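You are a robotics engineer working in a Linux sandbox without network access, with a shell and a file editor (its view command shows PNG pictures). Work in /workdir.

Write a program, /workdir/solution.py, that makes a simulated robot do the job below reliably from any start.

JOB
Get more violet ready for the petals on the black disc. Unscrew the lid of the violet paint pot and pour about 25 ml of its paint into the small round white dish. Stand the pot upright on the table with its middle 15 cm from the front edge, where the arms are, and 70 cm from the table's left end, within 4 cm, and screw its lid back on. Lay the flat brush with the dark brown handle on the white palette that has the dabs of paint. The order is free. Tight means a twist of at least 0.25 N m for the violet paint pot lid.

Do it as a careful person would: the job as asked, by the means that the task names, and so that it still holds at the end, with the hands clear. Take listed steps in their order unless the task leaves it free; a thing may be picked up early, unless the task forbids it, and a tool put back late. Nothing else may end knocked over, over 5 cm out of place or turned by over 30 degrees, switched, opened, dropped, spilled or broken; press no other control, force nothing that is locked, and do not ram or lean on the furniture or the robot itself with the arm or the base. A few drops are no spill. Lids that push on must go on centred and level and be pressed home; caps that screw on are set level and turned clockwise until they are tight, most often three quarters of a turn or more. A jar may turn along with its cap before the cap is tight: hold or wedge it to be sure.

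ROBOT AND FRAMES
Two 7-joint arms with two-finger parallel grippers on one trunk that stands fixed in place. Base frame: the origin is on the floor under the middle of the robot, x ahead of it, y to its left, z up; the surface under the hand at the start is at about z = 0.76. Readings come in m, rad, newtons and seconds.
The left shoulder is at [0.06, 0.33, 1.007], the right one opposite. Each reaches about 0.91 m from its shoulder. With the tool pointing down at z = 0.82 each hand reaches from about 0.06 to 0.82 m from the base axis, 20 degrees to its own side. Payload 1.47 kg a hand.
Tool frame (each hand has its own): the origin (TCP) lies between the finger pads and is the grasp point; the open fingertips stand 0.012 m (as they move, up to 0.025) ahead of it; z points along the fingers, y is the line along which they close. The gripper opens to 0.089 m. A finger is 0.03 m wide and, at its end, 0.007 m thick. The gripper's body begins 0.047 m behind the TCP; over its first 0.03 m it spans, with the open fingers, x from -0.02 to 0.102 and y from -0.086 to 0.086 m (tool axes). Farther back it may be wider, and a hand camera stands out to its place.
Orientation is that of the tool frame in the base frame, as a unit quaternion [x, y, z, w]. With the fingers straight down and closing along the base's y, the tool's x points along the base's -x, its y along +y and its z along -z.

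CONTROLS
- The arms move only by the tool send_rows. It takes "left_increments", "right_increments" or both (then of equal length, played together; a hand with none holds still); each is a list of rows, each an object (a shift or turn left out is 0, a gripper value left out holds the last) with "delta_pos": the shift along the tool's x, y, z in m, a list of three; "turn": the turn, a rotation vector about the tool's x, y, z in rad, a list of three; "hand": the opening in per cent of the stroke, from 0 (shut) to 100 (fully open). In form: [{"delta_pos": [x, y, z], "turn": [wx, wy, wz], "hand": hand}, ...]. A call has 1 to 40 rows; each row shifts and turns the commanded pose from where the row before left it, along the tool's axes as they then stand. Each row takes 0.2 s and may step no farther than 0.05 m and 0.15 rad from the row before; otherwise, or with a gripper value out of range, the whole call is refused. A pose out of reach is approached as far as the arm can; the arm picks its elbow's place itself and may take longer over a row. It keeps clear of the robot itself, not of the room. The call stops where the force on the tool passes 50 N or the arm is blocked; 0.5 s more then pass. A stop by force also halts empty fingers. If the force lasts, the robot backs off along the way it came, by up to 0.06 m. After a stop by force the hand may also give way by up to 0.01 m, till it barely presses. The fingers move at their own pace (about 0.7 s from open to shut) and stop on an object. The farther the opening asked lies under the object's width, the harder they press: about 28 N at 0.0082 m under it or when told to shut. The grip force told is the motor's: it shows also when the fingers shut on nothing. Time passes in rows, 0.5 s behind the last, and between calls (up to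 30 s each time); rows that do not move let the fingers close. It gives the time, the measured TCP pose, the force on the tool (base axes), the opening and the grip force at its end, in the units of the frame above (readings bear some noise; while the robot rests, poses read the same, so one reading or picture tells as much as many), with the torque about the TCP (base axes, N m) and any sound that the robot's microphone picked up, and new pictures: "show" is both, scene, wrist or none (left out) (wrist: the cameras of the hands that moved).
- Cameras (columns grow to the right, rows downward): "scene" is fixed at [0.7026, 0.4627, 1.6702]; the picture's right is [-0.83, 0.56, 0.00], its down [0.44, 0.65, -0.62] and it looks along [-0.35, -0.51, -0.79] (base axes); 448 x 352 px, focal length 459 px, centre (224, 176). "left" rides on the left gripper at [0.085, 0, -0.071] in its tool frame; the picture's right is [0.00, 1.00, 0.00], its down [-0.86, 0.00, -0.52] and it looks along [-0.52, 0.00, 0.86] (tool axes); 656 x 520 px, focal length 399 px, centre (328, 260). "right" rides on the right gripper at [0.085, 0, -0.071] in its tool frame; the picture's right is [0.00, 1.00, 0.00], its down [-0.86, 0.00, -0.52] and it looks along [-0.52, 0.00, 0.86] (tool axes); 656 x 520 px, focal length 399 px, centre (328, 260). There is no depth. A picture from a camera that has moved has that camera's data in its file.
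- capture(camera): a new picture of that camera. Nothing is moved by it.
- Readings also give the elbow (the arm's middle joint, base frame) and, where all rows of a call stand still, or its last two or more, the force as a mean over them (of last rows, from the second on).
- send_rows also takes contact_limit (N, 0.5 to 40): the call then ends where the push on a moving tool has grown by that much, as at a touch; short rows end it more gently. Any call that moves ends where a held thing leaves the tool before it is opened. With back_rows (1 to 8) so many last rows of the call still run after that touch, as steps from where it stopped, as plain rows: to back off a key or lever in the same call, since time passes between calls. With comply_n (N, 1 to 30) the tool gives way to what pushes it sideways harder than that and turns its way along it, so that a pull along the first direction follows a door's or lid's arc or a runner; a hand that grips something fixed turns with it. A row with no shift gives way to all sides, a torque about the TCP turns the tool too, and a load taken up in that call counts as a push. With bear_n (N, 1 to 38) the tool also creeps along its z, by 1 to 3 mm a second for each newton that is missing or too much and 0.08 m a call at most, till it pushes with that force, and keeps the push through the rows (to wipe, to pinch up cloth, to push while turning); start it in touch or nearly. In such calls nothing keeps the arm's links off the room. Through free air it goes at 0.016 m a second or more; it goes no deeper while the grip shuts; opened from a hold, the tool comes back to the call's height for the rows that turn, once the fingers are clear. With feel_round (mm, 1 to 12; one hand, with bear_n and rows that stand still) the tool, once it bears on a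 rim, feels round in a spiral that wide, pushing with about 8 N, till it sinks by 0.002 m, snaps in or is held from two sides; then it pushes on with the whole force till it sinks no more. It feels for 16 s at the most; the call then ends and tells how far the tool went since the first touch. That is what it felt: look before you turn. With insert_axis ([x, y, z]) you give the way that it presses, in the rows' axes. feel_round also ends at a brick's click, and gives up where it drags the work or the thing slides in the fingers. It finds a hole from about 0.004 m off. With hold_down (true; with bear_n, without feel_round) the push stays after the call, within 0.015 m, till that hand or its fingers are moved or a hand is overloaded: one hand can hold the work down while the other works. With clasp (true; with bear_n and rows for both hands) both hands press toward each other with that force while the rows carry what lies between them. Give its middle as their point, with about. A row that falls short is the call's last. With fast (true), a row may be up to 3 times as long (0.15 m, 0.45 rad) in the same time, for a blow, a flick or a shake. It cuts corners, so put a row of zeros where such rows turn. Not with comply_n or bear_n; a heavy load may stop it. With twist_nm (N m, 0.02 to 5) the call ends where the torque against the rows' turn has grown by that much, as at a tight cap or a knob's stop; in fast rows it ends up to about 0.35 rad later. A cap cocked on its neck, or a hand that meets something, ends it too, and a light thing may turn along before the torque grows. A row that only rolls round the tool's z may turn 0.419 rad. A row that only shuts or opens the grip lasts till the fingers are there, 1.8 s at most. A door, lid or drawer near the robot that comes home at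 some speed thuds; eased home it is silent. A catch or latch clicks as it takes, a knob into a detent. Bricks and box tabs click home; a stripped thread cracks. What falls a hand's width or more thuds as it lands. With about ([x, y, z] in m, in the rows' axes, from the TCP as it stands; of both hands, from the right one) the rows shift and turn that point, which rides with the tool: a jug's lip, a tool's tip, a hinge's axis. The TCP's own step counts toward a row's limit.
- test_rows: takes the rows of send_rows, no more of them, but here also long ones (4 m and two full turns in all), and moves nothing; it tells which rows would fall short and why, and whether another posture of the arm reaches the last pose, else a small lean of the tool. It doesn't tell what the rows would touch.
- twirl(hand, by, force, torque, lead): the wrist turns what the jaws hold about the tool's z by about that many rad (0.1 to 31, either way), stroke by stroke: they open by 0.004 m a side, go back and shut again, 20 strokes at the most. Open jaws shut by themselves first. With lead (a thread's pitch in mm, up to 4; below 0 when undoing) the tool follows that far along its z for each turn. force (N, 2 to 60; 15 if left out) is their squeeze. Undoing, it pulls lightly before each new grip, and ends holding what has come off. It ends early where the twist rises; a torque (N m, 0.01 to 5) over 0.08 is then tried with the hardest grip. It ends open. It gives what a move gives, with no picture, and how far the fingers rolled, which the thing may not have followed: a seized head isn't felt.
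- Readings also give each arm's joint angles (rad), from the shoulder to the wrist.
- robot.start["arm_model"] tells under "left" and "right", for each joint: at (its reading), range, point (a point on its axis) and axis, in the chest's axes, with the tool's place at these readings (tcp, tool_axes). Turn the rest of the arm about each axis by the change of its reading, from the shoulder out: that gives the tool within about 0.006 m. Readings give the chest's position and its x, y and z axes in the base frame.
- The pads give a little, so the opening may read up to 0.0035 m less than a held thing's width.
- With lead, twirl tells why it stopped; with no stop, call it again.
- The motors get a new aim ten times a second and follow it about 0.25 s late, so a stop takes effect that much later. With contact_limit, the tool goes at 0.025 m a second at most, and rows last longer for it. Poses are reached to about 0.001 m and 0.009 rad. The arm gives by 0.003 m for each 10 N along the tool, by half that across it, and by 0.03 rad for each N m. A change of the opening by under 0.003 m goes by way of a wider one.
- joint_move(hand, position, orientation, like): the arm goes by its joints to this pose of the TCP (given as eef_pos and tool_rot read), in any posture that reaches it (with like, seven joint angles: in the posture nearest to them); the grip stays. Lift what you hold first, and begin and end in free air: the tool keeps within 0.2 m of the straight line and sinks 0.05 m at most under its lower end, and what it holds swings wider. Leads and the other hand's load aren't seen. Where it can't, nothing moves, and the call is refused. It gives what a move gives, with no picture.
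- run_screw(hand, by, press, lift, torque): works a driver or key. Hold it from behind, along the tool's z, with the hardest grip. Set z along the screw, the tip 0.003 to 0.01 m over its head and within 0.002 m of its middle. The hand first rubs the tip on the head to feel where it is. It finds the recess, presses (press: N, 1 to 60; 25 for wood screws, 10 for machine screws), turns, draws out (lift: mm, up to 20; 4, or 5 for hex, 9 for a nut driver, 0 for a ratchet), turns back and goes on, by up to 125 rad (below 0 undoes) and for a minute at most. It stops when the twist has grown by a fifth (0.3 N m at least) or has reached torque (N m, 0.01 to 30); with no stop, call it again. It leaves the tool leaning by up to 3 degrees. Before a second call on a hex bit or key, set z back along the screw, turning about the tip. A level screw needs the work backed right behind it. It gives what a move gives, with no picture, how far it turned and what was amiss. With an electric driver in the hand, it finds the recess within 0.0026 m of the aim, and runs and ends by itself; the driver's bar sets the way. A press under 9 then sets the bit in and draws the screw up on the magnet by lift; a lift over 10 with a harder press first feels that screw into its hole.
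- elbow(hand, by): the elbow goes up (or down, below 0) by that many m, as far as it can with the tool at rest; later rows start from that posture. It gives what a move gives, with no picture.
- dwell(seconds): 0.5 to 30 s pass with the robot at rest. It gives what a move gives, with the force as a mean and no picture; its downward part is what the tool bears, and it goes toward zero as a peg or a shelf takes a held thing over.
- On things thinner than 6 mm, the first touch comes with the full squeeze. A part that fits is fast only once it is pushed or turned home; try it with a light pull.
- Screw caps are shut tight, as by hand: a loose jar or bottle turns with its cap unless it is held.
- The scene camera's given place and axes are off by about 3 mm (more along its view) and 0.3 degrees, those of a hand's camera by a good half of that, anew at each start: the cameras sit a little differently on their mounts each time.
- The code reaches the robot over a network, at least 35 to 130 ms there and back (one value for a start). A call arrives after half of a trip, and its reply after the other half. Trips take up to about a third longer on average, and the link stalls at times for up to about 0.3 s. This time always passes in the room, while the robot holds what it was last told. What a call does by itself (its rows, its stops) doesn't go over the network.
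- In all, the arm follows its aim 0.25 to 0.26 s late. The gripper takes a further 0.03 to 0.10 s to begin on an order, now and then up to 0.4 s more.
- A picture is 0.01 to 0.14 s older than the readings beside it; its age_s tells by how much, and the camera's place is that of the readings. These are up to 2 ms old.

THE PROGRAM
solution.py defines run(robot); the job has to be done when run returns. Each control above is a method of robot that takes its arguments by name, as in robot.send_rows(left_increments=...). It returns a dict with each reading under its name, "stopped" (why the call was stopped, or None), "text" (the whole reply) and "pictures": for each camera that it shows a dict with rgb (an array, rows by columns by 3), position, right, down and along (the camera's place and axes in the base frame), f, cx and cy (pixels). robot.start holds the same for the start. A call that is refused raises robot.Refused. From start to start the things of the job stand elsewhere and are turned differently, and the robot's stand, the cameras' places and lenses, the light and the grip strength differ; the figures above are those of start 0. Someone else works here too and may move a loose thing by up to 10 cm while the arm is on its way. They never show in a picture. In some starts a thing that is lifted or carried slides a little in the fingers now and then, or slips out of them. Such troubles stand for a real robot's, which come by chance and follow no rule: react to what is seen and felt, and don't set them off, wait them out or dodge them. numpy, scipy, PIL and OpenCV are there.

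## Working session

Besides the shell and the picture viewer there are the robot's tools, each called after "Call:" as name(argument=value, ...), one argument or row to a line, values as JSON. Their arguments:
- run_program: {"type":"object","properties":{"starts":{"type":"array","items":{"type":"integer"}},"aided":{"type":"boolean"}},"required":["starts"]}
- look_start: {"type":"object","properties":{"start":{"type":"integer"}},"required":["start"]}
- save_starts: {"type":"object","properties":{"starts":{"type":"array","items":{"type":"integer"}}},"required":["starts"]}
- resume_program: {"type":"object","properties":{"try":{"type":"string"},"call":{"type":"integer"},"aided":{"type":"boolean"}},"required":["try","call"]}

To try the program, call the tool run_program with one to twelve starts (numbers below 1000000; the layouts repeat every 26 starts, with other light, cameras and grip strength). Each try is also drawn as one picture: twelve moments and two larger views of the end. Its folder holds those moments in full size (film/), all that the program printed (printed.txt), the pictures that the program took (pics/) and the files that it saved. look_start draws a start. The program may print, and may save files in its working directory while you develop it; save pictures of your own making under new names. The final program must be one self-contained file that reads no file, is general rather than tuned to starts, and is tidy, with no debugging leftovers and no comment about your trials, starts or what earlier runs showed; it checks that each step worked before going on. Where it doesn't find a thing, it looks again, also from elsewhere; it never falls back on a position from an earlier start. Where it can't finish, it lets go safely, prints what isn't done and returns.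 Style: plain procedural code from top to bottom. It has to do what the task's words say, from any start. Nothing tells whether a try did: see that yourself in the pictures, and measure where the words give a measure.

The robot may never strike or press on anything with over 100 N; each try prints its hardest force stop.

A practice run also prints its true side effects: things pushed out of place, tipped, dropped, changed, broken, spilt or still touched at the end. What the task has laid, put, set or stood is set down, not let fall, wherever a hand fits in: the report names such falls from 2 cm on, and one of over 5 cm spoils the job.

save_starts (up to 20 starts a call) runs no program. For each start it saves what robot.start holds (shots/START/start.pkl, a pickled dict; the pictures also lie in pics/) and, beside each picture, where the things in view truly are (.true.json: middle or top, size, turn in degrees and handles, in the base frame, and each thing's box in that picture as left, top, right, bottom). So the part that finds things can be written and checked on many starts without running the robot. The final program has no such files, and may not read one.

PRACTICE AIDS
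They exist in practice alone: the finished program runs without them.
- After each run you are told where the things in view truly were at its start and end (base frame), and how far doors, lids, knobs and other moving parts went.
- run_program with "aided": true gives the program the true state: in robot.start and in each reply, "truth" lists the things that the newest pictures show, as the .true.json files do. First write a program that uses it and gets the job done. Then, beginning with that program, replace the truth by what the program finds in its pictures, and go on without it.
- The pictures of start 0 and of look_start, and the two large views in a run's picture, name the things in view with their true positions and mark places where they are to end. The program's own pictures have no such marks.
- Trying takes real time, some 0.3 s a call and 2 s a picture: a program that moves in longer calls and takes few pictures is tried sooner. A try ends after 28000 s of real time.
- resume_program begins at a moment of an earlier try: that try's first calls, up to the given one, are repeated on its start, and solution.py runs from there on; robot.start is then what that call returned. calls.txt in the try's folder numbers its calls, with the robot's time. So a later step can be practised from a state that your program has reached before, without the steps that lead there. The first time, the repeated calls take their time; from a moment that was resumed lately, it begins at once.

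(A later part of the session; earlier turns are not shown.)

```bash
cd /workdir && cat solution.py
```

```text
"""Pour violet paint into the dish, stand and close the pot, and lay the brown brush on the palette."""
import re
from itertools import combinations, product

import cv2
import numpy as np
from scipy.ndimage import gaussian_filter1d, map_coordinates
from scipy.optimize import least_squares
from scipy.spatial.transform import Rotation

TABLE_Z = 0.76
POT_HEIGHT = 0.0735            # foot to the top of the shut lid
POT_RADIUS = 0.025
LID_HEIGHT = 0.0135
LID_RADIUS = 0.0215
NECK_RADIUS = 0.0187
NECK_HEIGHT = 0.011
COLLAR_OFFSET = 0.0015         # how much nearer the camera the collar looks than a lid that sits over it
TOP_Z = {'pot': TABLE_Z + POT_HEIGHT, 'lid': TABLE_Z + LID_HEIGHT}
DISH_RIM_Z = 0.788
DISH_RADIUS = 0.0425
PALETTE_SIZE = (0.26, 0.182)
PALETTE_RIM_Z = 0.771
BRUSH_Z = 0.765
PAINT_ML = 25.0
FULL_DEPTH = 0.01495           # from the dish's rim down to the level of that much paint
FULL_RADIUS = 0.035            # the dish's inner radius at that level
WALL_FLARE = 0.36
PUDDLE_Z = 0.768
PUDDLE_THICKNESS = 0.0055
DRY_TILT, FIRST_TILT = 35.0, 60.0      # degrees: well short of pouring, and a first small helping
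ML_PER_DEGREE = 1.9
RUN_ON_ML = 0.5                # what tipping again brings even at the same angle
FROM_FRONT, FROM_LEFT = 0.15, 0.70
TWIST = 0.45                   # N m, well over what counts as tight

SHOULDER = {'left': np.array([0.06, 0.33]), 'right': np.array([0.06, -0.33])}
SIDE = {'left': 1, 'right': -1}
UP = np.array([0.0, 0.0, 1.0])
TIP = 0.0245                   # fingertips ahead of the TCP
OVER_LID = 0.0045              # TCP over the lid's top when gripping the pot by it
OVER_NECK = 0.075              # how far over its place on the pot the lid waits
OVER_FOOT = 0.026              # TCP over the pot's foot when gripping its body
UNDER_COLLAR = POT_HEIGHT - LID_HEIGHT - OVER_FOOT     # and under the collar at the foot of its neck
LIP = np.array([-0.044, 0.0, 0.019])   # the pouring lip in the frame of the hand that holds the body
HANDOVER_Z = 0.965
HANDOVER_AREA = (0.38, 0.05), (0.52, 0.28)
TURNING_AREA = 0.43, 0.25      # no farther out than this has the left hand room to tip things over
FACING = 180                   # azimuth of the left hand over the pot and the lid
LOW_PITCH = 68                 # pitch of the left hand on a thing that it is to tip over by a quarter turn
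# Poses: TCP x, y, z, then the tool's azimuth and pitch in degrees.
FIRST_VIEWS = [{'left': (0.33, 0.62, 1.15, 80, 100), 'right': (0.34, -0.15, 1.15, 0, 108)},
               {'left': (0.42, 0.70, 1.10, 70, 100)},
               {'left': (0.34, 0.20, 1.15, 0, 108), 'right': (0.58, -0.16, 1.10, 0, 100)}]
MORE_VIEWS = {'front edge': [(0.34, 0.10, 1.20, 10, 108), (0.30, 0.16, 1.08, -5, 108)],
              'left end': [(0.42, 0.74, 1.12, 85, 108), (0.30, 0.58, 1.22, 75, 92)]}
PARK = {'left': (0.34, 0.42, 1.10, 150, 90), 'right': (0.40, -0.30, 1.08, 180, 90)}
BENT = [0.8, -0.3, -0.1, 1.9, 0.0, 1.5]       # the first six joints of an arm at ease
WAITING = (0.46, -0.14, 0.93, 90, 0)
ASIDE = (0.50, -0.32, 1.00, 90, 0)
# Spots of the table that each hand looks at when it searches.
SEARCH = {'left': [(0.38, 0.20), (0.38, -0.05), (0.60, 0.12), (0.36, 0.42), (0.60, 0.38), (0.36, -0.20)],
          'right': [(0.60, -0.15), (0.38, -0.12), (0.62, 0.08), (0.52, -0.40), (0.38, 0.10)]}

latest = {}                    # the newest readings


class NotDone(Exception):
    """A step that could not be finished."""

# ---------------------------------------------------------------- pictures


def camera_axes(pic):
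    return np.array([pic['right'], pic['down'], pic['along']], float)


def to_pixels(pic, points):
    """Column and row of base-frame points."""
    q = (np.asarray(points, float) - pic['position']) @ camera_axes(pic).T
    depth = np.maximum(q[..., 2], 1e-6)
    return (pic['cx'] - 0.5 + pic['f'] * q[..., 0] / depth,
            pic['cy'] - 0.5 + pic['f'] * q[..., 1] / depth)


def to_rays(pic, col, row):
    col, row = np.asarray(col, float), np.asarray(row, float)
    rays = np.stack([(col + 0.5 - pic['cx']) / pic['f'], (row + 0.5 - pic['cy']) / pic['f'], np.ones_like(col)], -1)
    return rays @ camera_axes(pic)


def to_level(pic, col, row, z):
    """Where the rays through these pixels meet the level z."""
    rays = to_rays(pic, col, row)
    return pic['position'] + rays * ((z - pic['position'][2]) / rays[..., 2])[..., None]


def clear_of_hand(pic):
    """Mask of the part of a hand camera's picture that the fingers, and a brush in them, leave free."""
    row, col = np.indices(pic['rgb'].shape[:2])
    down, aside = (row - pic['cy']) / pic['f'], np.abs(col - pic['cx']) / pic['f']
    if pic['opening'] > 0.085:
        free = (down < 0.125) | (aside < 0.30)
    else:
        free = (down < 0.08) | (aside > (pic['opening'] + 0.03) / 0.22 + (down - 0.08))
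    if pic['opening'] < 0.015:
        free &= aside > 0.11
    free[:3], free[-3:], free[:, :3], free[:, -3:] = False, False, False, False
    return free


def balanced(pic):
    """The picture in units of the table top's colour."""
    if 'balanced' not in pic:
        rgb = pic['rgb'].astype(np.float32)
        sample = rgb[::4, ::4].reshape(-1, 3)
        light = sample.sum(1)
        low, high = np.percentile(light, [50, 90])
        white = np.median(sample[(light >= low) & (light <= high)], axis=0)
        pic['balanced'] = rgb / np.maximum(white, 1.0).astype(np.float32)
    return pic['balanced']


def top_view(pic, z, centre, half, cell, whole=False):
    """The level z around centre as seen from above (rows along x, columns along y), its seen part and its axes."""
    xs = centre[0] + np.arange(-half[0], half[0] + cell / 2, cell)
    ys = centre[1] + np.arange(-half[1], half[1] + cell / 2, cell)
    grid = np.stack(np.broadcast_arrays(xs[:, None], ys[None, :], z), -1)
    col, row = (np.clip(v, -9, 9999).astype(np.float32) for v in to_pixels(pic, grid))
    image = balanced(pic)
    pixels_per_cell = cell * pic['f'] / max(pic['position'][2] - z, 0.02)
    if pixels_per_cell > 1.5:
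        image = cv2.GaussianBlur(image, (0, 0), 0.4 * pixels_per_cell)
    view = cv2.remap(image, col, row, cv2.INTER_LINEAR, borderMode=cv2.BORDER_REPLICATE)
    free = np.ones(image.shape[:2], bool) if whole else clear_of_hand(pic)
    seen = cv2.remap(free.astype(np.uint8), col, row, cv2.INTER_NEAREST) > 0
    return view, seen, xs, ys


def gaze(pic, z):
    """Middle and half size of the patch of the level z that the picture shows well."""
    reach = max(pic['position'][2] - z, 0.05)
    return to_level(pic, pic['cx'], pic['cy'] - 40, z)[:2], (1.1 * reach, 1.1 * reach)


def slopes(view, blur):
    grey = cv2.GaussianBlur(np.log(view.mean(2) + 0.05), (0, 0), blur)
    return np.gradient(grey)


def violet(colours):
    """How surely each colour is the dark violet of the paint and the lid, from 0 to 1."""
    red, green, blue = np.moveaxis(colours, -1, 0)
    tint = (np.minimum(red + 0.02, blue) - green) / (green + 0.08)
    return np.clip((tint - 0.09) / 0.10, 0, 1) * np.clip((0.52 - green) / 0.08, 0, 1) * (blue > 0.9 * red)


def disc(radius, size=None):
    size = size or int(np.ceil(radius))
    i, j = np.mgrid[-size:size + 1, -size:size + 1]
    return (np.hypot(i, j) <= radius).astype(np.float32)


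def average(image, kernel):
    kernel = (kernel / kernel.sum()).astype(np.float32)
    return cv2.filter2D(image.astype(np.float32), -1, kernel, borderType=cv2.BORDER_CONSTANT)


def heading(angle):
    return np.array([np.cos(angle), np.sin(angle)])


def peak(score):
    return np.unravel_index(np.argmax(score), score.shape)


def spokes(pic, image, centre, radii, angles):
    """Values of the image along level spokes round centre, and the pixels they lie at."""
    out = np.stack([np.cos(angles), np.sin(angles), np.zeros_like(angles)], -1)
    col, row = to_pixels(pic, np.asarray(centre) + out[:, None, :] * radii[None, :, None])
    return map_coordinates(image, [row, col], order=1, mode='nearest'), col, row


# ---------------------------------------------------------------- finding things


def find_edge(pic, axis, outward, start, middle, half_length):
    """The table's edge met first when going outward from start along this axis (0: x, 1: y).

    Gives its place level with middle and its slope, or None.
    """
    cell = 0.002
    centre, half = [middle, middle], [half_length, half_length]
    centre[axis], half[axis] = start + outward * 0.25, 0.25
    view, seen, xs, ys = top_view(pic, TABLE_Z, centre, half, cell)
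    grey = np.log(view.mean(2) + 0.05)
    across, along = (xs, ys) if axis == 0 else (ys, xs)
    if axis == 1:
        grey, seen = grey.T, seen.T
    if outward < 0:
        grey, seen, across = grey[::-1], seen[::-1], across[::-1]
    step = np.abs(gaussian_filter1d(cv2.blur(grey, (5, 1)), 1.0, axis=0, order=1))
    seen = cv2.erode(seen.astype(np.uint8), np.ones((7, 5), np.uint8), borderValue=0) > 0
    crest = seen & (step > 0.009) & (step >= np.roll(step, 1, 0)) & (step >= np.roll(step, -1, 0))
    near = cv2.dilate(crest.astype(np.uint8), np.ones((3, 1), np.uint8)) > 0
    slants = np.tan(np.radians(np.arange(-8, 8.1, 0.25)))
    share = np.zeros((len(slants), len(across)))
    for k, slant in enumerate(slants):
        rows = np.arange(len(across))[:, None] + np.round(outward * slant * (along - middle) / cell).astype(int)
        line = np.clip(rows, 0, len(across) - 1), np.arange(len(along))
        share[k] = near[line].sum(1) / np.maximum(seen[line].sum(1), 0.7 * len(along))
    found = np.nonzero(share.max(0) > 0.72)[0]
    if not len(found):
        return None
    k, row = peak(share[:, found[0]:found[0] + 4])
    slope, place = slants[k], across[found[0] + row]
    for _ in range(2):
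        i, j = np.nonzero(crest & (np.abs(across[:, None] - place - slope * (along - middle)) < 2 * cell))
        slope, place = np.polyfit(along[j] - middle, across[i], 1)
    return float(place), float(slope)


def ring_votes(view, seen, radius, contrast, rising):
    """For each cell, the share of a circle round it (radius in cells) that runs along an edge.

    An edge that is brighter on its outer side counts by the weight rising.
    """
    gx, gy = slopes(view, 0.7)
    size = int(radius) + 3
    i, j = np.mgrid[-size:size + 1, -size:size + 1]
    ring = np.abs(np.hypot(i, j) - radius) < 0.8
    sector = np.round(np.arctan2(j, i) / (np.pi / 8)).astype(int) % 16
    votes = np.zeros(seen.shape, np.float32)
    for k in range(16):
        c, s = np.cos(k * np.pi / 8), np.sin(k * np.pi / 8)
        outward = gx * c + gy * s
        edge = np.clip((np.abs(outward) - 1.5 * np.abs(gy * c - gx * s)) / contrast, 0, 1)
        votes += average(edge * np.where(outward > 0, rising, 1) * seen, ring & (sector == k)) / 16
    return votes


def circle_pixels(pic, centre, radius, band, falling=False):
    """Columns and rows of the clearest edges within band of a level circle, or None where they are too few."""
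    image = cv2.GaussianBlur(np.log(balanced(pic) + 0.05), (0, 0), 0.7)
    angles, radii = np.arange(120) * np.pi / 60, radius + np.linspace(-band, band, 31)
    change = 0
    for channel in range(3):
        values, col, row = spokes(pic, image[..., channel], centre, radii, angles)
        slope = gaussian_filter1d(values, 1.0, axis=1, order=1)
        change = change + (-slope if falling else np.abs(slope))
    at = change.argmax(1)
    good = (at > 0) & (at < len(radii) - 1) & (change.max(1) > 0.25 * np.median(change.max(1)))
    return (col[good, at[good]], row[good, at[good]]) if good.sum() >= 40 else None


def fit_circle(pic, centre, radius, band, free_level=False, falling=False):
    """Sharper centre [x, y, z] of a level circle of about this radius, from the edges within band of it."""
    centre = np.array(centre, float)
    for _ in range(2):
        pixels = circle_pixels(pic, centre, radius, band, falling)
        if pixels is None:
            break

        def misfit(v):
            z, r = (v[2], radius) if free_level else (centre[2], v[2])
            return np.linalg.norm(to_level(pic, *pixels, z)[:, :2] - v[:2], axis=1) - r

        fit = least_squares(misfit, [*centre[:2], centre[2] if free_level else radius],
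                            loss='cauchy', f_scale=3e-4, x_scale=1e-3).x
        centre = fit if free_level else np.array([*fit[:2], centre[2]])
    return centre


def righted(pic, pivot, lean):
    """The picture with all turned round pivot, so that what leans about the x axis by this angle stands upright."""
    back = Rotation.from_rotvec([-lean, 0, 0])
    axes = {name: back.apply(pic[name]) for name in ('right', 'down', 'along')}
    return dict(pic, balanced=balanced(pic), position=pivot + back.apply(pic['position'] - pivot), **axes)


def fit_lean(pic, centre, lean):
    """Sharper centre and lean of the pot's collar, from its outer and inner edge."""
    for _ in range(3):
        rims = [(circle_pixels(righted(pic, centre, lean), centre, r, 0.0009), r) for r in (LID_RADIUS, NECK_RADIUS)]
        if not all(pixels for pixels, _ in rims):
            break

        def misfit(v):
            view = righted(pic, v[:3], v[3])
            return np.concatenate([np.linalg.norm(to_level(view, *pixels, v[2]) - v[:3], axis=1) - r for pixels, r in rims])

        fit = least_squares(misfit, [*centre, lean], loss='cauchy', f_scale=2e-4, x_scale=[1e-3, 1e-3, 1e-3, 0.05]).x
        centre, lean = fit[:3], fit[3]
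    return centre, lean


def find_dish(pic, around=None):
    """Middle of the dish, by its round rim and pale inside: (score, [x, y]) or None."""
    cell = 0.0015
    centre, half = gaze(pic, DISH_RIM_Z) if around is None else (around, (0.19, 0.19))
    view, seen, xs, ys = top_view(pic, DISH_RIM_Z, centre, half, cell)
    radius = DISH_RADIUS / cell
    pale = (view.min(2) > 0.45) & (view.max(2) - view.min(2) < 0.13)
    votes = ring_votes(view, seen, radius, 0.02, 0.4) * (average(pale | (violet(view) > 0.3), disc(radius)) > 0.85)
    i, j = peak(votes)
    if votes[i, j] < 0.52:
        return None
    return float(votes[i, j]), fit_circle(pic, [xs[i], ys[j], DISH_RIM_Z], DISH_RADIUS, 0.0025, falling=True)[:2]


def find_lid_top(pic, guess, reach, rises=(0.0,)):
    """Middle [x, y, z] of the lid's top within reach of guess, at one of these heights over it, or None."""
    cell, best = 0.0006, None
    for rise in rises:
        z = guess[2] + rise
        view, seen, xs, ys = top_view(pic, z, guess, [reach + LID_RADIUS + 0.003] * 2, cell, whole=True)
        red, green, blue = np.moveaxis(view, -1, 0)
        tinted = (np.minimum(red, blue) > green - 0.01) & (red + blue > 2.06 * green) & (green < 0.7)
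        rough = np.hypot(*slopes(view, 1.0)) > 0.06
        face = disc(0.88 * LID_RADIUS / cell)
        votes = ring_votes(view, seen, LID_RADIUS / cell, 0.04, 1.0) - 2 * average(rough, face)
        votes *= (average(tinted, face) > 0.5) & (np.hypot(xs[:, None] - guess[0], ys[None, :] - guess[1]) <= reach)
        i, j = peak(votes)
< truncated lines 324-994 >
...2 * UP, 3)
    known[name] = 1.0, pose('left')[0][:2]
    grip(robot, 'left', 75)
    shift(robot, 'left', 0.07 * UP, speed=0.12, rest=0)


def stand_pot(robot, known):
    """See to it that the pot stands at its place."""
    goal = standing_place(known) if 'front edge' in known and 'left end' in known else None
    if holds_top():
        put_down(robot, known, 'pot', known['home'] if goal is None else goal)
    if goal is None:
        raise NotDone('its place is not known')
    for _ in range(5):
        if np.linalg.norm(sight(robot, known, 'pot')[:2] - goal) < 0.011:
            return
        take(robot, known, 'pot')
        put_down(robot, known, 'pot', goal)
    raise NotDone('the pot does not stay at its place')


# ---------------------------------------------------------------- the pot between the hands


def hand_over(robot, known):
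    """Lift the pot by its lid and take its body in the right hand."""
    travel(robot, 'right', (0.42, -0.18, 1.05), tool(90), opening=100, rest=0)
    move(robot, 'right', *stance(WAITING), rest=0)
    for _ in range(4):
        take(robot, known, 'pot')
        stood, seat = pose('left')[0][:2], held_lid(look(robot, 'left'), np.array([0, 0, OVER_LID]))
        path = np.r_[stood, 0.9], np.r_[np.clip(stood, *HANDOVER_AREA), HANDOVER_Z]
        follow(robot, {'left': [(place, tool(FACING)) for place in path]}, speed=0.12, rest=3)
        if not holds_lid():
            continue
        place = pose('left')[0] + tool(FACING) @ (held_lid(look(robot, 'left'), seat) - seat)
        body = place - (OVER_LID + POT_HEIGHT - OVER_FOOT) * UP
        move(robot, 'right', body + [0, -0.06, 0], tool(90, 0), rest=3)
        if holds_lid() and not touch(robot, 'right', body, 5):
            grip(robot, 'right', 0)
            if holds_body():
                place[:2] = pose('right')[0][0], pose('left')[0][1]
                grip(robot, 'left', 70)
                move(robot, 'left', place, tool(FACING), speed=0.05, rest=3)
                known['lid place'], known['holding'] = pose('left')[0], pose('right')
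                known['seat'] = held_lid(look(robot, 'left'), seat)
                return
        withdraw(robot)
        if holds_lid():
            put_down(robot, known, 'pot', stood)
    raise NotDone('the pot could not be passed from hand to hand')


def withdraw(robot):
    """Open the right hand and draw it back, level, from the pot."""
    grip(robot, 'right', 100)
    follow(robot, {'right': [(pose('right')[0] - [0, 0.07, 0], tool(90, 0)), stance(WAITING)]}, speed=0.18, rest=0)


def present(robot, known):
    """With the left hand above it, bring the upright pot back to where it was unscrewed. True if both got there."""
    if travel(robot, 'left', known['lid place'] + OVER_NECK * UP, tool(FACING), speed=0.15, clear=1.02):
        return False
    place, axes = known['holding']
    return not follow(robot, {'right': [(place - [0, 0.07, 0], axes), (place, axes)]}, speed=0.15, spin=0.4, rest=3)


def twirl(robot, **options):
    """Turn the lid. Gives how far the fingers rolled and why they stopped."""
    reply = note(robot.twirl(hand='left', **options))
    rolled = re.search(r'fingers rolled: (-?[\d.]+)', reply['text'])
    return abs(float(rolled.group(1))) if rolled else 0.0, reply['stopped'] or ''


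def feel_for_lid(robot, known):
    """Close the left hand round the neck, above the collar. True if the lid is there."""
    grip(robot, 'left', 100)
    move(robot, 'left', known['lid place'] + 0.011 * UP, speed=0.05, rest=3)
    grip(robot, 'left', 0)
    return holds_lid()


def unscrew(robot, known):
    """Undo the lid till it comes off its thread."""
    for force in (40, 55, 60):
        if 'come off' in twirl(robot, by=-12, force=force, lead=-3)[1] or not feel_for_lid(robot, known):
            return
        grip(robot, 'left', 72)
        move(robot, 'left', known['lid place'], speed=0.05, rest=3)
    raise NotDone('the lid would not come off')


def clear_neck(robot, known):
    """Lift the loose lid off the neck, feeling for it there if it has slipped from the fingers."""
    for _ in range(4):
        bare = not holds_lid() and not feel_for_lid(robot, known)
        if bare:
            grip(robot, 'left', 72)
        move(robot, 'left', known['lid place'] + 0.06 * UP, speed=0.1, rest=0)
        if bare or holds_lid():
            return
    raise NotDone('the lid could not be lifted off the neck')


def lay_lid_aside(robot, known):
    """Lift the lid off, take the open pot out of the way and set the lid down where the pot stood."""
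    clear_neck(robot, known)
    move(robot, 'right', *stance(WAITING), speed=0.18, spin=0.4, rest=0)
    known['lid'] = 1.0, known['home']
    if holds_lid():
        put_down(robot, known, 'lid', known['home'])


def open_pot(robot, known):
    unscrew(robot, known)
    lay_lid_aside(robot, known)


def track_pot(known):
    """Let the lid's place follow the right hand, which gives way a little when pushed or pulled."""
    known['lid place'] += pose('right')[0] - known['holding'][0]
    known['holding'] = pose('right')[0], known['holding'][1]


def askew(collar, degrees):
    """Whether the pot leans in the right hand by more than this, or has sunk too deep between its fingers."""
    return abs(np.degrees(collar[1])) > degrees or collar[0][2] - pose('right')[0][2] < 0.019


def regrip_pot(robot, known):
    """Where the open pot sits askew in the right hand, hold it upright by its neck and grip its body anew."""
    if not present(robot, known):
        return
    place, axes = pose('right')
    collar = find_collar(look(robot, 'left'), place + UNDER_COLLAR * UP)
    if collar is None or not askew(collar, 3):
        return
    middle, back = np.r_[place[0], collar[0][1:]], turn([-collar[1], 0, 0])
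    goal = place + (UNDER_COLLAR + 0.025) * UP
    over = goal + [0, 0.005, TIP + NECK_HEIGHT]
    travel(robot, 'left', over + 0.025 * UP, tool(-90), speed=0.1, opening=35, rest=0)
    move(robot, 'right', goal + back @ (place - middle), back @ axes, speed=0.05, spin=0.3, rest=3)
    if touch(robot, 'left', over - 0.012 * UP, 2):
        rim = pose('left')[0][2] - TIP
        grip(robot, 'left', 58)
        lower(robot, 'left', rim + TIP - NECK_HEIGHT + 0.002, 3)
        grip(robot, 'left', 0)
        if holds_top():
            grip(robot, 'right', 75)
            move(robot, 'right', np.r_[goal[:2], rim - NECK_HEIGHT - UNDER_COLLAR], axes, speed=0.05, spin=0.3, rest=3)
            grip(robot, 'right', 0)
            if not holds_body():
                raise NotDone('the right hand gets no new hold on the open pot')
            known['lid place'] = known['holding'][0] + (UNDER_COLLAR + LID_HEIGHT + OVER_LID) * UP
    grip(robot, 'left', 58)
    shift(robot, 'left', 0.05 * UP, speed=0.1, rest=0)


def aim_lid(robot, known):
    """Bring the held lid just over the neck, as the camera sees the two. False where the pot sits askew."""
    pic, axes = look(robot, 'left'), tool(FACING)
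    top = known['lid place'] + axes @ known['seat']
    collar = find_collar(pic, pose('right')[0] + UNDER_COLLAR * UP)
    if collar is not None:
        if askew(collar, 5):
            return False
        seen = collar[0] + [-COLLAR_OFFSET, 0, LID_HEIGHT]
        # Along x the right hand's fingers keep the pot in place.
        known['lid place'][1:] += (seen - top)[1:]
        top = seen
    place = top - axes @ held_lid(pic, known['seat'] + [0, 0, TIP - LID_HEIGHT - OVER_LID])
    follow(robot, {'left': [(place + height * UP, axes) for height in (0.03, 0.015)]}, speed=0.08, rest=3)
    return True


def start_thread(robot, known):
    """Without letting go, press the lid home and turn it a little. True once a pull finds it caught."""
    for feeling in (False, True, True):
        if not aim_lid(robot, known) or not holds_lid():
            return False
        off_centre = float(np.clip(pose('right')[0][0] - pose('left')[0][0], -0.006, 0.006))
        if feeling:
            note(robot.send_rows(left_increments=[{}] * 3, bear_n=8, feel_round=6))
        rows = [{}] * 4 + [{'turn': [0.0, 0.0, 0.15]}] * 10 + [{}] * 2
        note(robot.send_rows(left_increments=rows, about=[off_centre, 0.0, 0.0], bear_n=6, twist_nm=0.25))
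        push = max(latest['left_wrist_force'][2], 0.0)
        caught = touch(robot, 'left', pose('left')[0] + 0.04 * UP, push + 8)
        track_pot(known)
        if caught or not holds_lid():
            return holds_lid()
        move(robot, 'left', known['lid place'] + OVER_NECK * UP, tool(FACING), speed=0.1, rest=3)
    return False


def tighten(robot):
    """Turn the caught lid on. True if it went well down its thread, took the full twist and is still there."""
    rolled, why = 0.0, ''
    while not why and rolled < 20:
        more, why = twirl(robot, by=12, force=30, torque=TWIST, lead=3)
        rolled += max(more, 1.0)
    if 'torque asked' not in why or rolled < 2.0:
        return False
    grip(robot, 'left', 0)
    return holds_lid()


def shut_pot(robot, known):
    """Fetch the lid, set it on the neck and turn it till it is tight."""
    for _ in range(5):
        park(robot, 'left')
        move(robot, 'right', *stance(WAITING), speed=0.18, spin=0.4, rest=0)
        if not holds_body():
            raise NotDone('the open pot has left the hand')
        take(robot, known, 'lid')
        if not present(robot, known):
            continue
        if start_thread(robot, known) and tighten(robot):
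            return
        if not holds_lid() and feel_for_lid(robot, known):
            unscrew(robot, known)
        lay_lid_aside(robot, known)
        regrip_pot(robot, known)
    raise NotDone('the lid would not screw tight')


def hand_back(robot, known):
    """Take the pot by its top in the left hand again and let it go with the right one."""
    for _ in range(3):
        if not holds_body():
            break
        grip(robot, 'left', 72)
        if np.linalg.norm(pose('right')[0] - known['holding'][0]) > 0.02 and not present(robot, known):
            continue
        travel(robot, 'left', known['lid place'], tool(FACING), speed=0.05, rest=3)
        off = tool(FACING) @ (held_lid(look(robot, 'left'), known['seat']) - known['seat'])
        shift(robot, 'left', off, speed=0.05, rest=3)
        grip(robot, 'left', 0)
        if holds_top():
            break
    if holds_body() and not holds_top():
        raise NotDone('the left hand gets no hold on the pot, which stays in the right one')
    withdraw(robot)


# ---------------------------------------------------------------- pouring


def pour_azimuth(dish):
    """The way the pot tips: to the left, or more toward the robot where the arm would be cramped."""
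    for azimuth in range(90, 150, 10):
        if np.linalg.norm(dish - 0.148 * heading(np.radians(azimuth)) - SHOULDER['right']) > 0.35:
            return azimuth
    return 150


def pouring(dish, tilt):
    """Pose of the right hand with the lip over the dish and the pot tilted by so many degrees."""
    azimuth = pour_azimuth(dish)
    height = np.interp(tilt, [0, 25, 45, 55, 70, 90], [0.185, 0.125, 0.062, 0.046, 0.032, 0.024])
    axes = tool(azimuth, tilt)
    return np.r_[dish + 0.002 * heading(np.radians(azimuth)), DISH_RIM_Z + height] - axes @ LIP, axes


def tip(robot, dish, start, end, spin):
    tilts = np.linspace(start, end, 2 + int(abs(end - start) / 4))
    follow(robot, {'right': [pouring(dish, tilt) for tilt in tilts[1:]]}, speed=0.1, spin=spin, rest=0)


def poise(robot, known):
    """Bring the left camera beside the dish and the pot over it, short of pouring."""
    for _ in range(5):
        park(robot, 'left')
        if not known['dish']:
            move(robot, 'right', *stance(ASIDE), speed=0.15, spin=0.4)
            known['dish'] = search(robot, 'left', find_dish, 'dish')
            park(robot, 'left')
        dish = known['dish'][1]
        follow(robot, {'right': [pouring(dish, 5), pouring(dish, DRY_TILT)]}, speed=0.15, spin=0.4, rest=0)
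        travel(robot, 'left', np.r_[dish + [0, 0.08], 0.975], tool(-90, 80), clear=1.02, opening=100, rest=3)
        known['dish'] = find_dish(look(robot, 'left'), dish)
        if known['dish'] and np.linalg.norm(known['dish'][1] - dish) < 0.008:
            return
    raise NotDone('the dish does not stay in sight')


def gauge(robot, known):
    """Millilitres in the dish, read once the paint has settled."""
    poured = None
    for _ in range(4):
        pic, dish = look(robot, 'left'), known['dish'][1]
        known['dish'] = find_dish(pic, dish)
        if not known['dish'] or np.linalg.norm(known['dish'][1] - dish) > 0.008:
            poise(robot, known)
            continue
        poured, settled = paint_in_dish(pic, known['dish'][1])
        if settled or poured < 16:
            break
        dwell(robot, 2)
    if poured is None:
        raise NotDone('the paint in the dish could not be gauged')
    return poured


def pour(robot, known):
    """Tip the pot a little farther each time, till the dish holds enough."""
    poise(robot, known)
    steepest = FIRST_TILT
    for _ in range(8):
        if not holds_body():
            raise NotDone('the open pot has left the hand')
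        dish = known['dish'][1]
        tip(robot, dish, DRY_TILT, steepest - 9, 0.45)
        tip(robot, dish, steepest - 9, steepest, 0.17)
        dwell(robot, 5.5)
        tip(robot, dish, steepest, steepest - 12, 0.5)
        dwell(robot, 1.5)
        tip(robot, dish, steepest - 12, DRY_TILT, 0.45)
        poured = gauge(robot, known)
        if poured > PAINT_ML - 2 or steepest >= 85:
            break
        steepest += min((PAINT_ML - RUN_ON_ML - poured) / ML_PER_DEGREE, 6.5)
    park(robot, 'left')
    tip(robot, known['dish'][1], DRY_TILT, 0, 0.5)
    if abs(poured - PAINT_ML) > 4:
        raise NotDone(f'the dish holds about {poured:.0f} ml')


# ---------------------------------------------------------------- the whole job


def attempt(step, robot, known):
    """Run a step; where it cannot be finished, say so. True if it was."""
    try:
        step(robot, known)
    except (NotDone, robot.Refused) as why:
        print(f'Not done ({step.__name__.replace("_", " ")}): {why}')
        return False
    return True


def run(robot):
    note(robot.start)
    known = survey(robot)
    attempt(find_edges, robot, known)
    attempt(lay_brush, robot, known)
    in_hand = attempt(hand_over, robot, known)
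    if in_hand and attempt(open_pot, robot, known):
        attempt(pour, robot, known)
        attempt(shut_pot, robot, known)
    else:
        print('Not done (pour): the pot was not opened')
    if in_hand and not attempt(hand_back, robot, known):
        print('Not done (stand pot): the pot could not be set down')
        return
    attempt(stand_pot, robot, known)
    park(robot, 'left')
    move(robot, 'right', (0.42, -0.18, 1.05), tool(90), rest=0)
    view_palette(robot, known)
    attempt(lay_brush, robot, known)
```

```bash
cd /workdir && sed -n 322,680p solution.py
```

```text
        votes *= (average(tinted, face) > 0.5) & (np.hypot(xs[:, None] - guess[0], ys[None, :] - guess[1]) <= reach)
        i, j = peak(votes)
        if best is None or votes[i, j] > best[0]:
            best = votes[i, j], [xs[i], ys[j], z]
    if best[0] < 0.5:
        return None
    return fit_circle(pic, best[1], LID_RADIUS, 0.0012, free_level=len(rises) > 1)


def find_collar(pic, guess):
    """The violet ring round the foot of the open pot's neck, near guess: (middle, lean about the x axis) or None."""
    cell, best = 0.0007, None
    outer, inner = LID_RADIUS / cell, NECK_RADIUS / cell
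    ring = disc(outer - 0.5) - disc(inner + 0.5, int(np.ceil(outer - 0.5)))
    for lean, z in product(np.radians(np.arange(-24, 25, 8)), guess[2] + np.arange(-0.030, 0.013, 0.003)):
        view, seen, xs, ys = top_view(righted(pic, guess, lean), z, guess, [LID_RADIUS + 0.024] * 2, cell, whole=True)
        votes = sum(ring_votes(view, seen, radius, 0.05, 1.0) for radius in (outer, inner)) / 2
        votes *= average(violet(view), ring)
        i, j = peak(votes)
        if best is None or votes[i, j] > best[0]:
            best = votes[i, j], guess + Rotation.from_rotvec([lean, 0, 0]).apply([xs[i], ys[j], z] - guess), lean
    return fit_lean(pic, *best[1:]) if best[0] > 0.4 else None


def find_violet(pic, z, dish=None):
    """Rough middle of the lid at the level z, as a violet disc outside the dish: (score, [x, y]) or None."""
    cell = 0.0015
    view, seen, xs, ys = top_view(pic, z, *gaze(pic, z), cell)
    mask = violet(view) * seen
    radius = LID_RADIUS / cell
    inside = average(mask, disc(0.9 * radius))
    outside = average(mask, disc(1.6 * radius) - disc(1.15 * radius, int(np.ceil(1.6 * radius))))
    score = inside - outside
    if dish:
        puddle = to_level(pic, *to_pixels(pic, [*dish[1], PUDDLE_Z]), z)
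        score[np.hypot(xs[:, None] - puddle[0], ys[None, :] - puddle[1]) < 0.025] = 0
    i, j = peak(score)
    if inside[i, j] < 0.85 or score[i, j] < 0.6:
        return None
    return float(score[i, j]), np.array([xs[i], ys[j]])


def find_lying_pot(pic):
    """The pot on its side, by its violet lid, shoulder and foot: (score, middle, unit vector to its lid) or None."""
    cell, z = 0.0015, TABLE_Z + 1.3 * POT_RADIUS
    view, seen, xs, ys = top_view(pic, z, *gaze(pic, z), cell)
    mask = np.maximum(violet(view), view[..., 1] < 0.12) * seen
    size = int(0.06 / cell)
    i, j = np.mgrid[-size:size + 1, -size:size + 1] * cell
    # Zones of the pot: from and to along it, from and to out from its axis, and their weights.
    zones = [(0.024, 0.036, 0, 0.020, 0.35), (0.006, 0.022, 0, 0.015, 0.35), (-0.032, -0.026, 0, 0.020, 0.3),
             (0.018, 0.023, 0.019, 0.024, -0.1), (-0.036, 0.036, 0.026, 0.033, -0.6),
             (0.039, 0.046, 0, 0.022, -0.3), (-0.044, -0.037, 0, 0.022, -0.3)]
    best = None
    for angle in np.radians(np.arange(0, 360, 4)):
        u, v = i * np.cos(angle) + j * np.sin(angle), np.abs(j * np.cos(angle) - i * np.sin(angle))
        areas = [((u >= a) & (u <= b) & (v >= c) & (v <= d), weight) for a, b, c, d, weight in zones]
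        score = cv2.filter2D(mask.astype(np.float32), -1, sum(area * weight / area.sum() for area, weight in areas))
        at = peak(score)
        if best is None or score[at] > best[0]:
            best = float(score[at]), np.array([xs[at[0]], ys[at[1]]]), heading(angle)
    return best if best[0] > 0.69 else None


def is_hollow(pic, middle):
    """Whether the lid here shows its shadowed inside rather than its even top."""
    view, _, xs, ys = top_view(pic, TOP_Z['lid'], middle, (LID_RADIUS, LID_RADIUS), 0.0006, whole=True)
    grey = cv2.GaussianBlur(np.log(view.mean(2) + 0.02), (0, 0), 1.0)
    inside = np.hypot(xs[:, None] - middle[0], ys[None, :] - middle[1]) < 0.77 * LID_RADIUS
    return np.ptp(np.percentile(grey[inside], [5, 90])) > 0.45


def find_palette(pic, around=None):
    """The pale rectangle with dabs of paint in it, or None.

    Gives (score, middle [x, y], unit vector along it, unit vector across it away from the dabs).
    """
    cell = 0.003
    centre, half = gaze(pic, PALETTE_RIM_Z) if around is None else (around, (0.3, 0.3))
    view, seen, xs, ys = top_view(pic, PALETTE_RIM_Z, centre, half, cell)
    gx, gy = slopes(view, 0.7)
    length, width = PALETTE_SIZE[0] / 2 / cell, PALETTE_SIZE[1] / 2 / cell
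    size = int(np.hypot(length, width)) + 2
    i, j = np.mgrid[-size:size + 1, -size:size + 1]
    painted = (view.max(2) - view.min(2) > 0.2) & seen
    best = None
    for angle in np.radians(np.arange(0, 180, 2.5)):
        c, s = np.cos(angle), np.sin(angle)
        u, v = np.abs(i * c + j * s), np.abs(j * c - i * s)
        along, across = np.abs(gx * c + gy * s), np.abs(gy * c - gx * s)
        ends = (np.abs(u - length) < 0.8) & (v < width - 3)
        sides = (np.abs(v - width) < 0.8) & (u < length - 3)
        score = (average(np.clip((along - 2 * across) / 0.03, 0, 1) * seen, ends)
                 + average(np.clip((across - 2 * along) / 0.03, 0, 1) * seen, sides)) / 2
        dabs = average(painted, (u < length - 5) & (v < width - 5))
        score *= (dabs > 0.005) & (dabs < 0.15)
        at = peak(score)
        if best is None or score[at] > best[0]:
            best = float(score[at]), np.array([xs[at[0]], ys[at[1]]]), angle
    score, middle, angle = best
    if score < 0.58:
        return None
    along, across = heading(angle), heading(angle + np.pi / 2)
    i, j = np.nonzero(painted)
    dabs = np.stack([xs[i], ys[j]], -1) - middle
    dabs = dabs[(np.abs(dabs @ along) < (length - 5) * cell) & (np.abs(dabs @ across) < (width - 5) * cell)]
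    return score, middle, along, across if np.sum(dabs @ across) < 0 else -across


def brown(colours):
    """How surely each colour is the dark brown of the brush's handle, from 0 to 1."""
    red, green, blue = np.moveaxis(colours, -1, 0)
    warm = (red - blue) / (red + 0.05)
    hue = (green - blue) / np.maximum(red - blue, 1e-3)
    return (np.clip((warm - 0.08) / 0.08, 0, 1) * np.clip((0.68 - red) / 0.08, 0, 1)
            * np.clip((0.62 - warm) / 0.10, 0, 1) * (hue > -0.05) * (hue < 0.62))


def find_brush(pic, around=None):
    """The long thin dark brown handle: (score, middle of the brush [x, y], unit vector to its head) or None."""
    cell = 0.0015
    centre, half = gaze(pic, BRUSH_Z) if around is None else (around, (0.21, 0.21))
    view, seen, xs, ys = top_view(pic, BRUSH_Z, centre, half, cell, whole=True)
    mask = brown(view) * seen
    warm = (view[..., 0] > 1.2 * view[..., 2] + 0.02) & seen
    size = int(0.05 / cell)
    i, j = np.mgrid[-size:size + 1, -size:size + 1]
    best = None
    for angle in np.radians(np.arange(0, 180, 4)):
        c, s = np.cos(angle), np.sin(angle)
        u, v = np.abs(i * c + j * s) * cell, np.abs(j * c - i * s) * cell
        core, flanks = (u < 0.045) & (v < 0.0025), (u < 0.045) & (v > 0.007) & (v < 0.012)
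        score = average(mask, core) - 2 * average(warm, flanks)
        at = peak(score)
        if best is None or score[at] > best[0]:
            best = float(score[at]), np.array([xs[at[0]], ys[at[1]]]), angle
    score, middle, angle = best
    if score < 0.55:
        return None
    i, j = np.nonzero(mask > 0.4)
    points = np.stack([xs[i], ys[j]], -1)
    for _ in range(3):
        along, across = heading(angle), heading(angle + np.pi / 2)
        u, v = (points - middle) @ along, (points - middle) @ across
        on = np.nonzero(np.abs(v) < 0.006)[0]
        on = on[np.argsort(u[on])]
        pieces = np.split(on, np.nonzero(np.diff(u[on]) > 0.012)[0] + 1)
        on = max(pieces, key=lambda piece: np.sum(np.abs(u[piece]) < 0.045))
        slope, offset = np.polyfit(u[on], v[on], 1)
        halfway = np.mean(np.percentile(u[on], [0.5, 99.5]))
        middle = middle + halfway * along + (offset + slope * halfway) * across
        angle += np.arctan(slope)
    i, j = np.nonzero(warm & (view[..., 0] > 1.35 * view[..., 1]))
    points = np.stack([xs[i], ys[j]], -1) - middle
    u, v = points @ heading(angle), points @ heading(angle + np.pi / 2)
    bristles = np.sign(u[(np.abs(np.abs(u) - 0.102) < 0.02) & (np.abs(v) < 0.008)]).sum()
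    head = heading(angle) * (-1 if bristles < 0 else 1)
    return score, middle + head * (0.016 if abs(bristles) > 8 else 0.0), head


def paint_in_dish(pic, dish):
    """Millilitres of paint in the dish, and whether read from a settled level rather than a puddle's spread."""
    green = cv2.GaussianBlur(balanced(pic)[..., 1], (0, 0), 0.5)
    away = np.arctan2(*(dish - pic['position'][:2])[::-1])
    angles, radii = away + np.radians(np.arange(-95, 96, 2.5)), np.linspace(0.024, 0.044, 101)
    values, col, row = spokes(pic, green, [*dish, DISH_RIM_Z - FULL_DEPTH], radii, angles)
    wall = np.percentile(values[:, 65:80], 60)
    edge = []
    for value, c, r in zip(values - (wall + 0.15) / 2, col, row):
        rises = [k for k in np.nonzero((value[:-11] < 0) & (value[1:-10] >= 0))[0] if (value[k + 1:k + 11] > 0).all()]
        if rises:
            k = rises[-1] + value[rises[-1]] / (value[rises[-1]] - value[rises[-1] + 1])
            edge.append([np.interp(k, np.arange(len(c)), c), np.interp(k, np.arange(len(r)), r)])
    if len(edge) > 30:
        col, row = np.transpose(edge)

        def misfit(v):
            reach = np.linalg.norm(to_level(pic, col, row, DISH_RIM_Z - v[0])[:, :2] - dish, axis=1)
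            return reach - v[1]

        fit = least_squares(misfit, [FULL_DEPTH, FULL_RADIUS], loss='cauchy', f_scale=2e-4, x_scale=1e-3)
        depth, radius = fit.x
        too_wide = radius - FULL_RADIUS + WALL_FLARE * (depth - FULL_DEPTH)
        if np.median(np.abs(fit.fun)) < 3e-4 and abs(too_wide) < 0.0015:
            # The wall flares, so the pool's width tells its level too.
            return PAINT_ML + (FULL_DEPTH - depth + 0.65 * too_wide) * np.pi * radius ** 2 * 1e6, True
    cell = 0.0005
    view, _, xs, ys = top_view(pic, PUDDLE_Z, dish, (0.04, 0.04), cell)
    dark = (view[..., 1] < 0.42) & (np.hypot(xs[:, None] - dish[0], ys[None, :] - dish[1]) < 0.033)
    return dark.sum() * cell ** 2 * PUDDLE_THICKNESS * 1e6, False


# ---------------------------------------------------------------- moving


def note(reply):
    latest.update(reply)
    return reply


def turn(vector):
    return Rotation.from_rotvec(vector).as_matrix()


def tool(azimuth, pitch=90.0):
    """Tool axes with the fingers pitched down toward this azimuth (degrees) and closing level."""
    azimuth, pitch = np.radians([azimuth, pitch])
    z = np.array([np.cos(azimuth) * np.cos(pitch), np.sin(azimuth) * np.cos(pitch), -np.sin(pitch)])
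    y = np.array([-np.sin(azimuth), np.cos(azimuth), 0.0])
    return np.column_stack([np.cross(y, z), y, z])


def stance(view):
    return np.array(view[:3], float), tool(*view[3:])


def pose(hand):
    return np.array(latest[hand + '_eef_pos'], float), Rotation.from_quat(latest[hand + '_tool_rot']).as_matrix()


def width(hand):
    return latest[hand + '_gripper_width']


def bearing(hand, place):
    return np.degrees(np.arctan2(*(place[:2] - SHOULDER[hand])[::-1]))


def azimuth_of(axes):
    return np.degrees(np.arctan2(-axes[0, 1], axes[1, 1]))


def wrapped(degrees):
    return (degrees + 180) % 360 - 180


def wrist_angle(hand, place, azimuth):
    """About where the last joint stands, in degrees, with the tool pointing down; its range ends near +-175."""
    return wrapped(SIDE[hand] * (azimuth - bearing(hand, place)) - 180)


def between(first, second, share):
    spin = Rotation.from_matrix(first[1].T @ second[1]).as_rotvec()
    return first[0] + share * (second[0] - first[0]), first[1] @ turn(share * spin)


def follow(robot, paths, speed=0.24, spin=0.72, opening=None, rest=2, **options):
    """Take each named hand through its list of poses, easing in and out. Gives why it fell short, or None."""
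    paths = {hand: [pose(hand)] + list(path) for hand, path in paths.items()}
    times = {}
    for hand, path in paths.items():
        legs = [max(np.linalg.norm(b[0] - a[0]) / speed, Rotation.from_matrix(a[1].T @ b[1]).magnitude() / spin, 1e-6)
                for a, b in zip(path, path[1:])]
        times[hand] = np.r_[0, np.cumsum(legs)]
    count = int(np.ceil(1.5 * max(t[-1] for t in times.values()) / 0.2))
    shares = np.linspace(0, 1, count + 1)
    rows = {}
    for hand, path in paths.items():
        at = np.interp(shares ** 2 * (3 - 2 * shares) * times[hand][-1], times[hand], np.arange(len(path)))
        leg = np.minimum(at.astype(int), len(path) - 2)
        poses = [between(path[k], path[k + 1], share - k) for k, share in zip(leg, at)]
        rows[hand] = [{'delta_pos': (a[1].T @ (b[0] - a[0])).tolist(),
                       'turn': Rotation.from_matrix(a[1].T @ b[1]).as_rotvec().tolist()}
                      for a, b in zip(poses, poses[1:])] + [{} for _ in range(rest)]
        if opening is not None:
            rows[hand][0]['hand'] = opening
    for first in range(0, count + rest, 40):
        reply = note(robot.send_rows(**{hand + '_increments': rows[hand][first:first + 40] for hand in rows}, **options))
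        if reply['stopped']:
            return reply['stopped']
    short = any(np.linalg.norm(pose(hand)[0] - path[-1][0]) > 0.015 for hand, path in paths.items())
    return 'out of reach' if short else None


def move(robot, hand, place, axes=None, **options):
    return follow(robot, {hand: [(np.array(place, float), pose(hand)[1] if axes is None else axes)]}, **options)


def shift(robot, hand, by, **options):
    return move(robot, hand, pose(hand)[0] + by, **options)


def way_to(hand, place, axes):
    """Poses to a downward goal, turning round whichever way keeps the wrist inside its range."""
    start = pose(hand)
    yaw = wrapped(azimuth_of(axes) - azimuth_of(start[1]))
    wrist = np.degrees(latest[hand + '_joint angles'][6])
    wrist += SIDE[hand] * (yaw - wrapped(bearing(hand, place) - bearing(hand, start[0])))
    if abs(wrist) > 180:
        yaw -= SIDE[hand] * np.sign(wrist) * 360
    unturned = place, turn(-np.radians(yaw) * UP) @ axes
    path = [(share, *between(start, unturned, share)) for share in np.linspace(0, 1, 9)[1:]]
    return [(at, turn(share * np.radians(yaw) * UP) @ leaning) for share, at, leaning in path]


def rise(robot, hand, z):
    """Lift the hand to this height; from far out also draw it in, as the arm reaches less far higher up."""
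    here = pose(hand)[0]
    out = here[:2] - SHOULDER[hand]
    inward = 0.7 * (z - here[2]) * out * (np.linalg.norm(out) > 0.65)
    move(robot, hand, np.r_[here[:2] - inward, z], rest=0)


def bend_elbow(robot, hand):
    """Bring in, by its joints, an arm whose elbow has gone straight and which rows no longer move."""
    here = pose(hand)[0]
    place = [*(here[:2] + 0.25 * (SHOULDER[hand] - here[:2])), max(here[2], 1.02)]
    note(robot.joint_move(hand=hand, position=[float(v) for v in place], orientation=latest[hand + '_tool_rot'],
                          like=BENT + [latest[hand + '_joint angles'][6]]))


def travel(robot, hand, place, axes, clear=0.92, **options):
    """Go to a downward pose, over the things on the table where it lies far off. Gives why it fell short, or None."""
    place = np.array(place, float)
    for _ in range(2):
        here = pose(hand)[0]
        far = np.linalg.norm(place[:2] - here[:2]) > 0.03
        if far and here[2] < clear - 0.01:
            rise(robot, hand, clear)
        path = way_to(hand, place + max(clear - place[2], 0) * far * UP, axes)
        stopped = follow(robot, {hand: path + [(place, axes)]}, **options)
        if not stopped or latest[hand + '_joint angles'][3] > 0.2:
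            break
        bend_elbow(robot, hand)
    return stopped


def touch(robot, hand, place, limit):
    """Creep to place; True if something was met on the way."""
    return move(robot, hand, place, speed=0.025, rest=0, contact_limit=limit) is not None


def lower(robot, hand, z, limit):
    """Creep straight down till something is met, to this height at the most."""
    touch(robot, hand, np.r_[pose(hand)[0][:2], z], limit)


def grip(robot, hand, opening):
    note(robot.send_rows(**{hand + '_increments': [{'hand': opening}]}))
    return width(hand)


def look(robot, hand):
    pic = dict(robot.capture(camera=hand)['pictures'][hand])
    pic.update(position=np.array(pic['position'], float), opening=width(hand))
    return pic


def overlook(robot, hand, spot, azimuth=None):
    """A picture from well above this spot of the table, or as near to it as the arm reaches."""
    out = np.asarray(spot) - SHOULDER[hand]
    spot = SHOULDER[hand] + out * min(1.0, 0.64 / np.linalg.norm(out))
    azimuth = bearing(hand, spot) + 150 * SIDE[hand] if azimuth is None else azimuth
    travel(robot, hand, np.r_[spot + 0.05 * heading(np.radians(azimuth)), 1.09], tool(azimuth, 106), rest=1)
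    return look(robot, hand)


def search(robot, hand, finder, name, last_seen=None):
    """Look for a thing from above one spot after another, twice over."""
```

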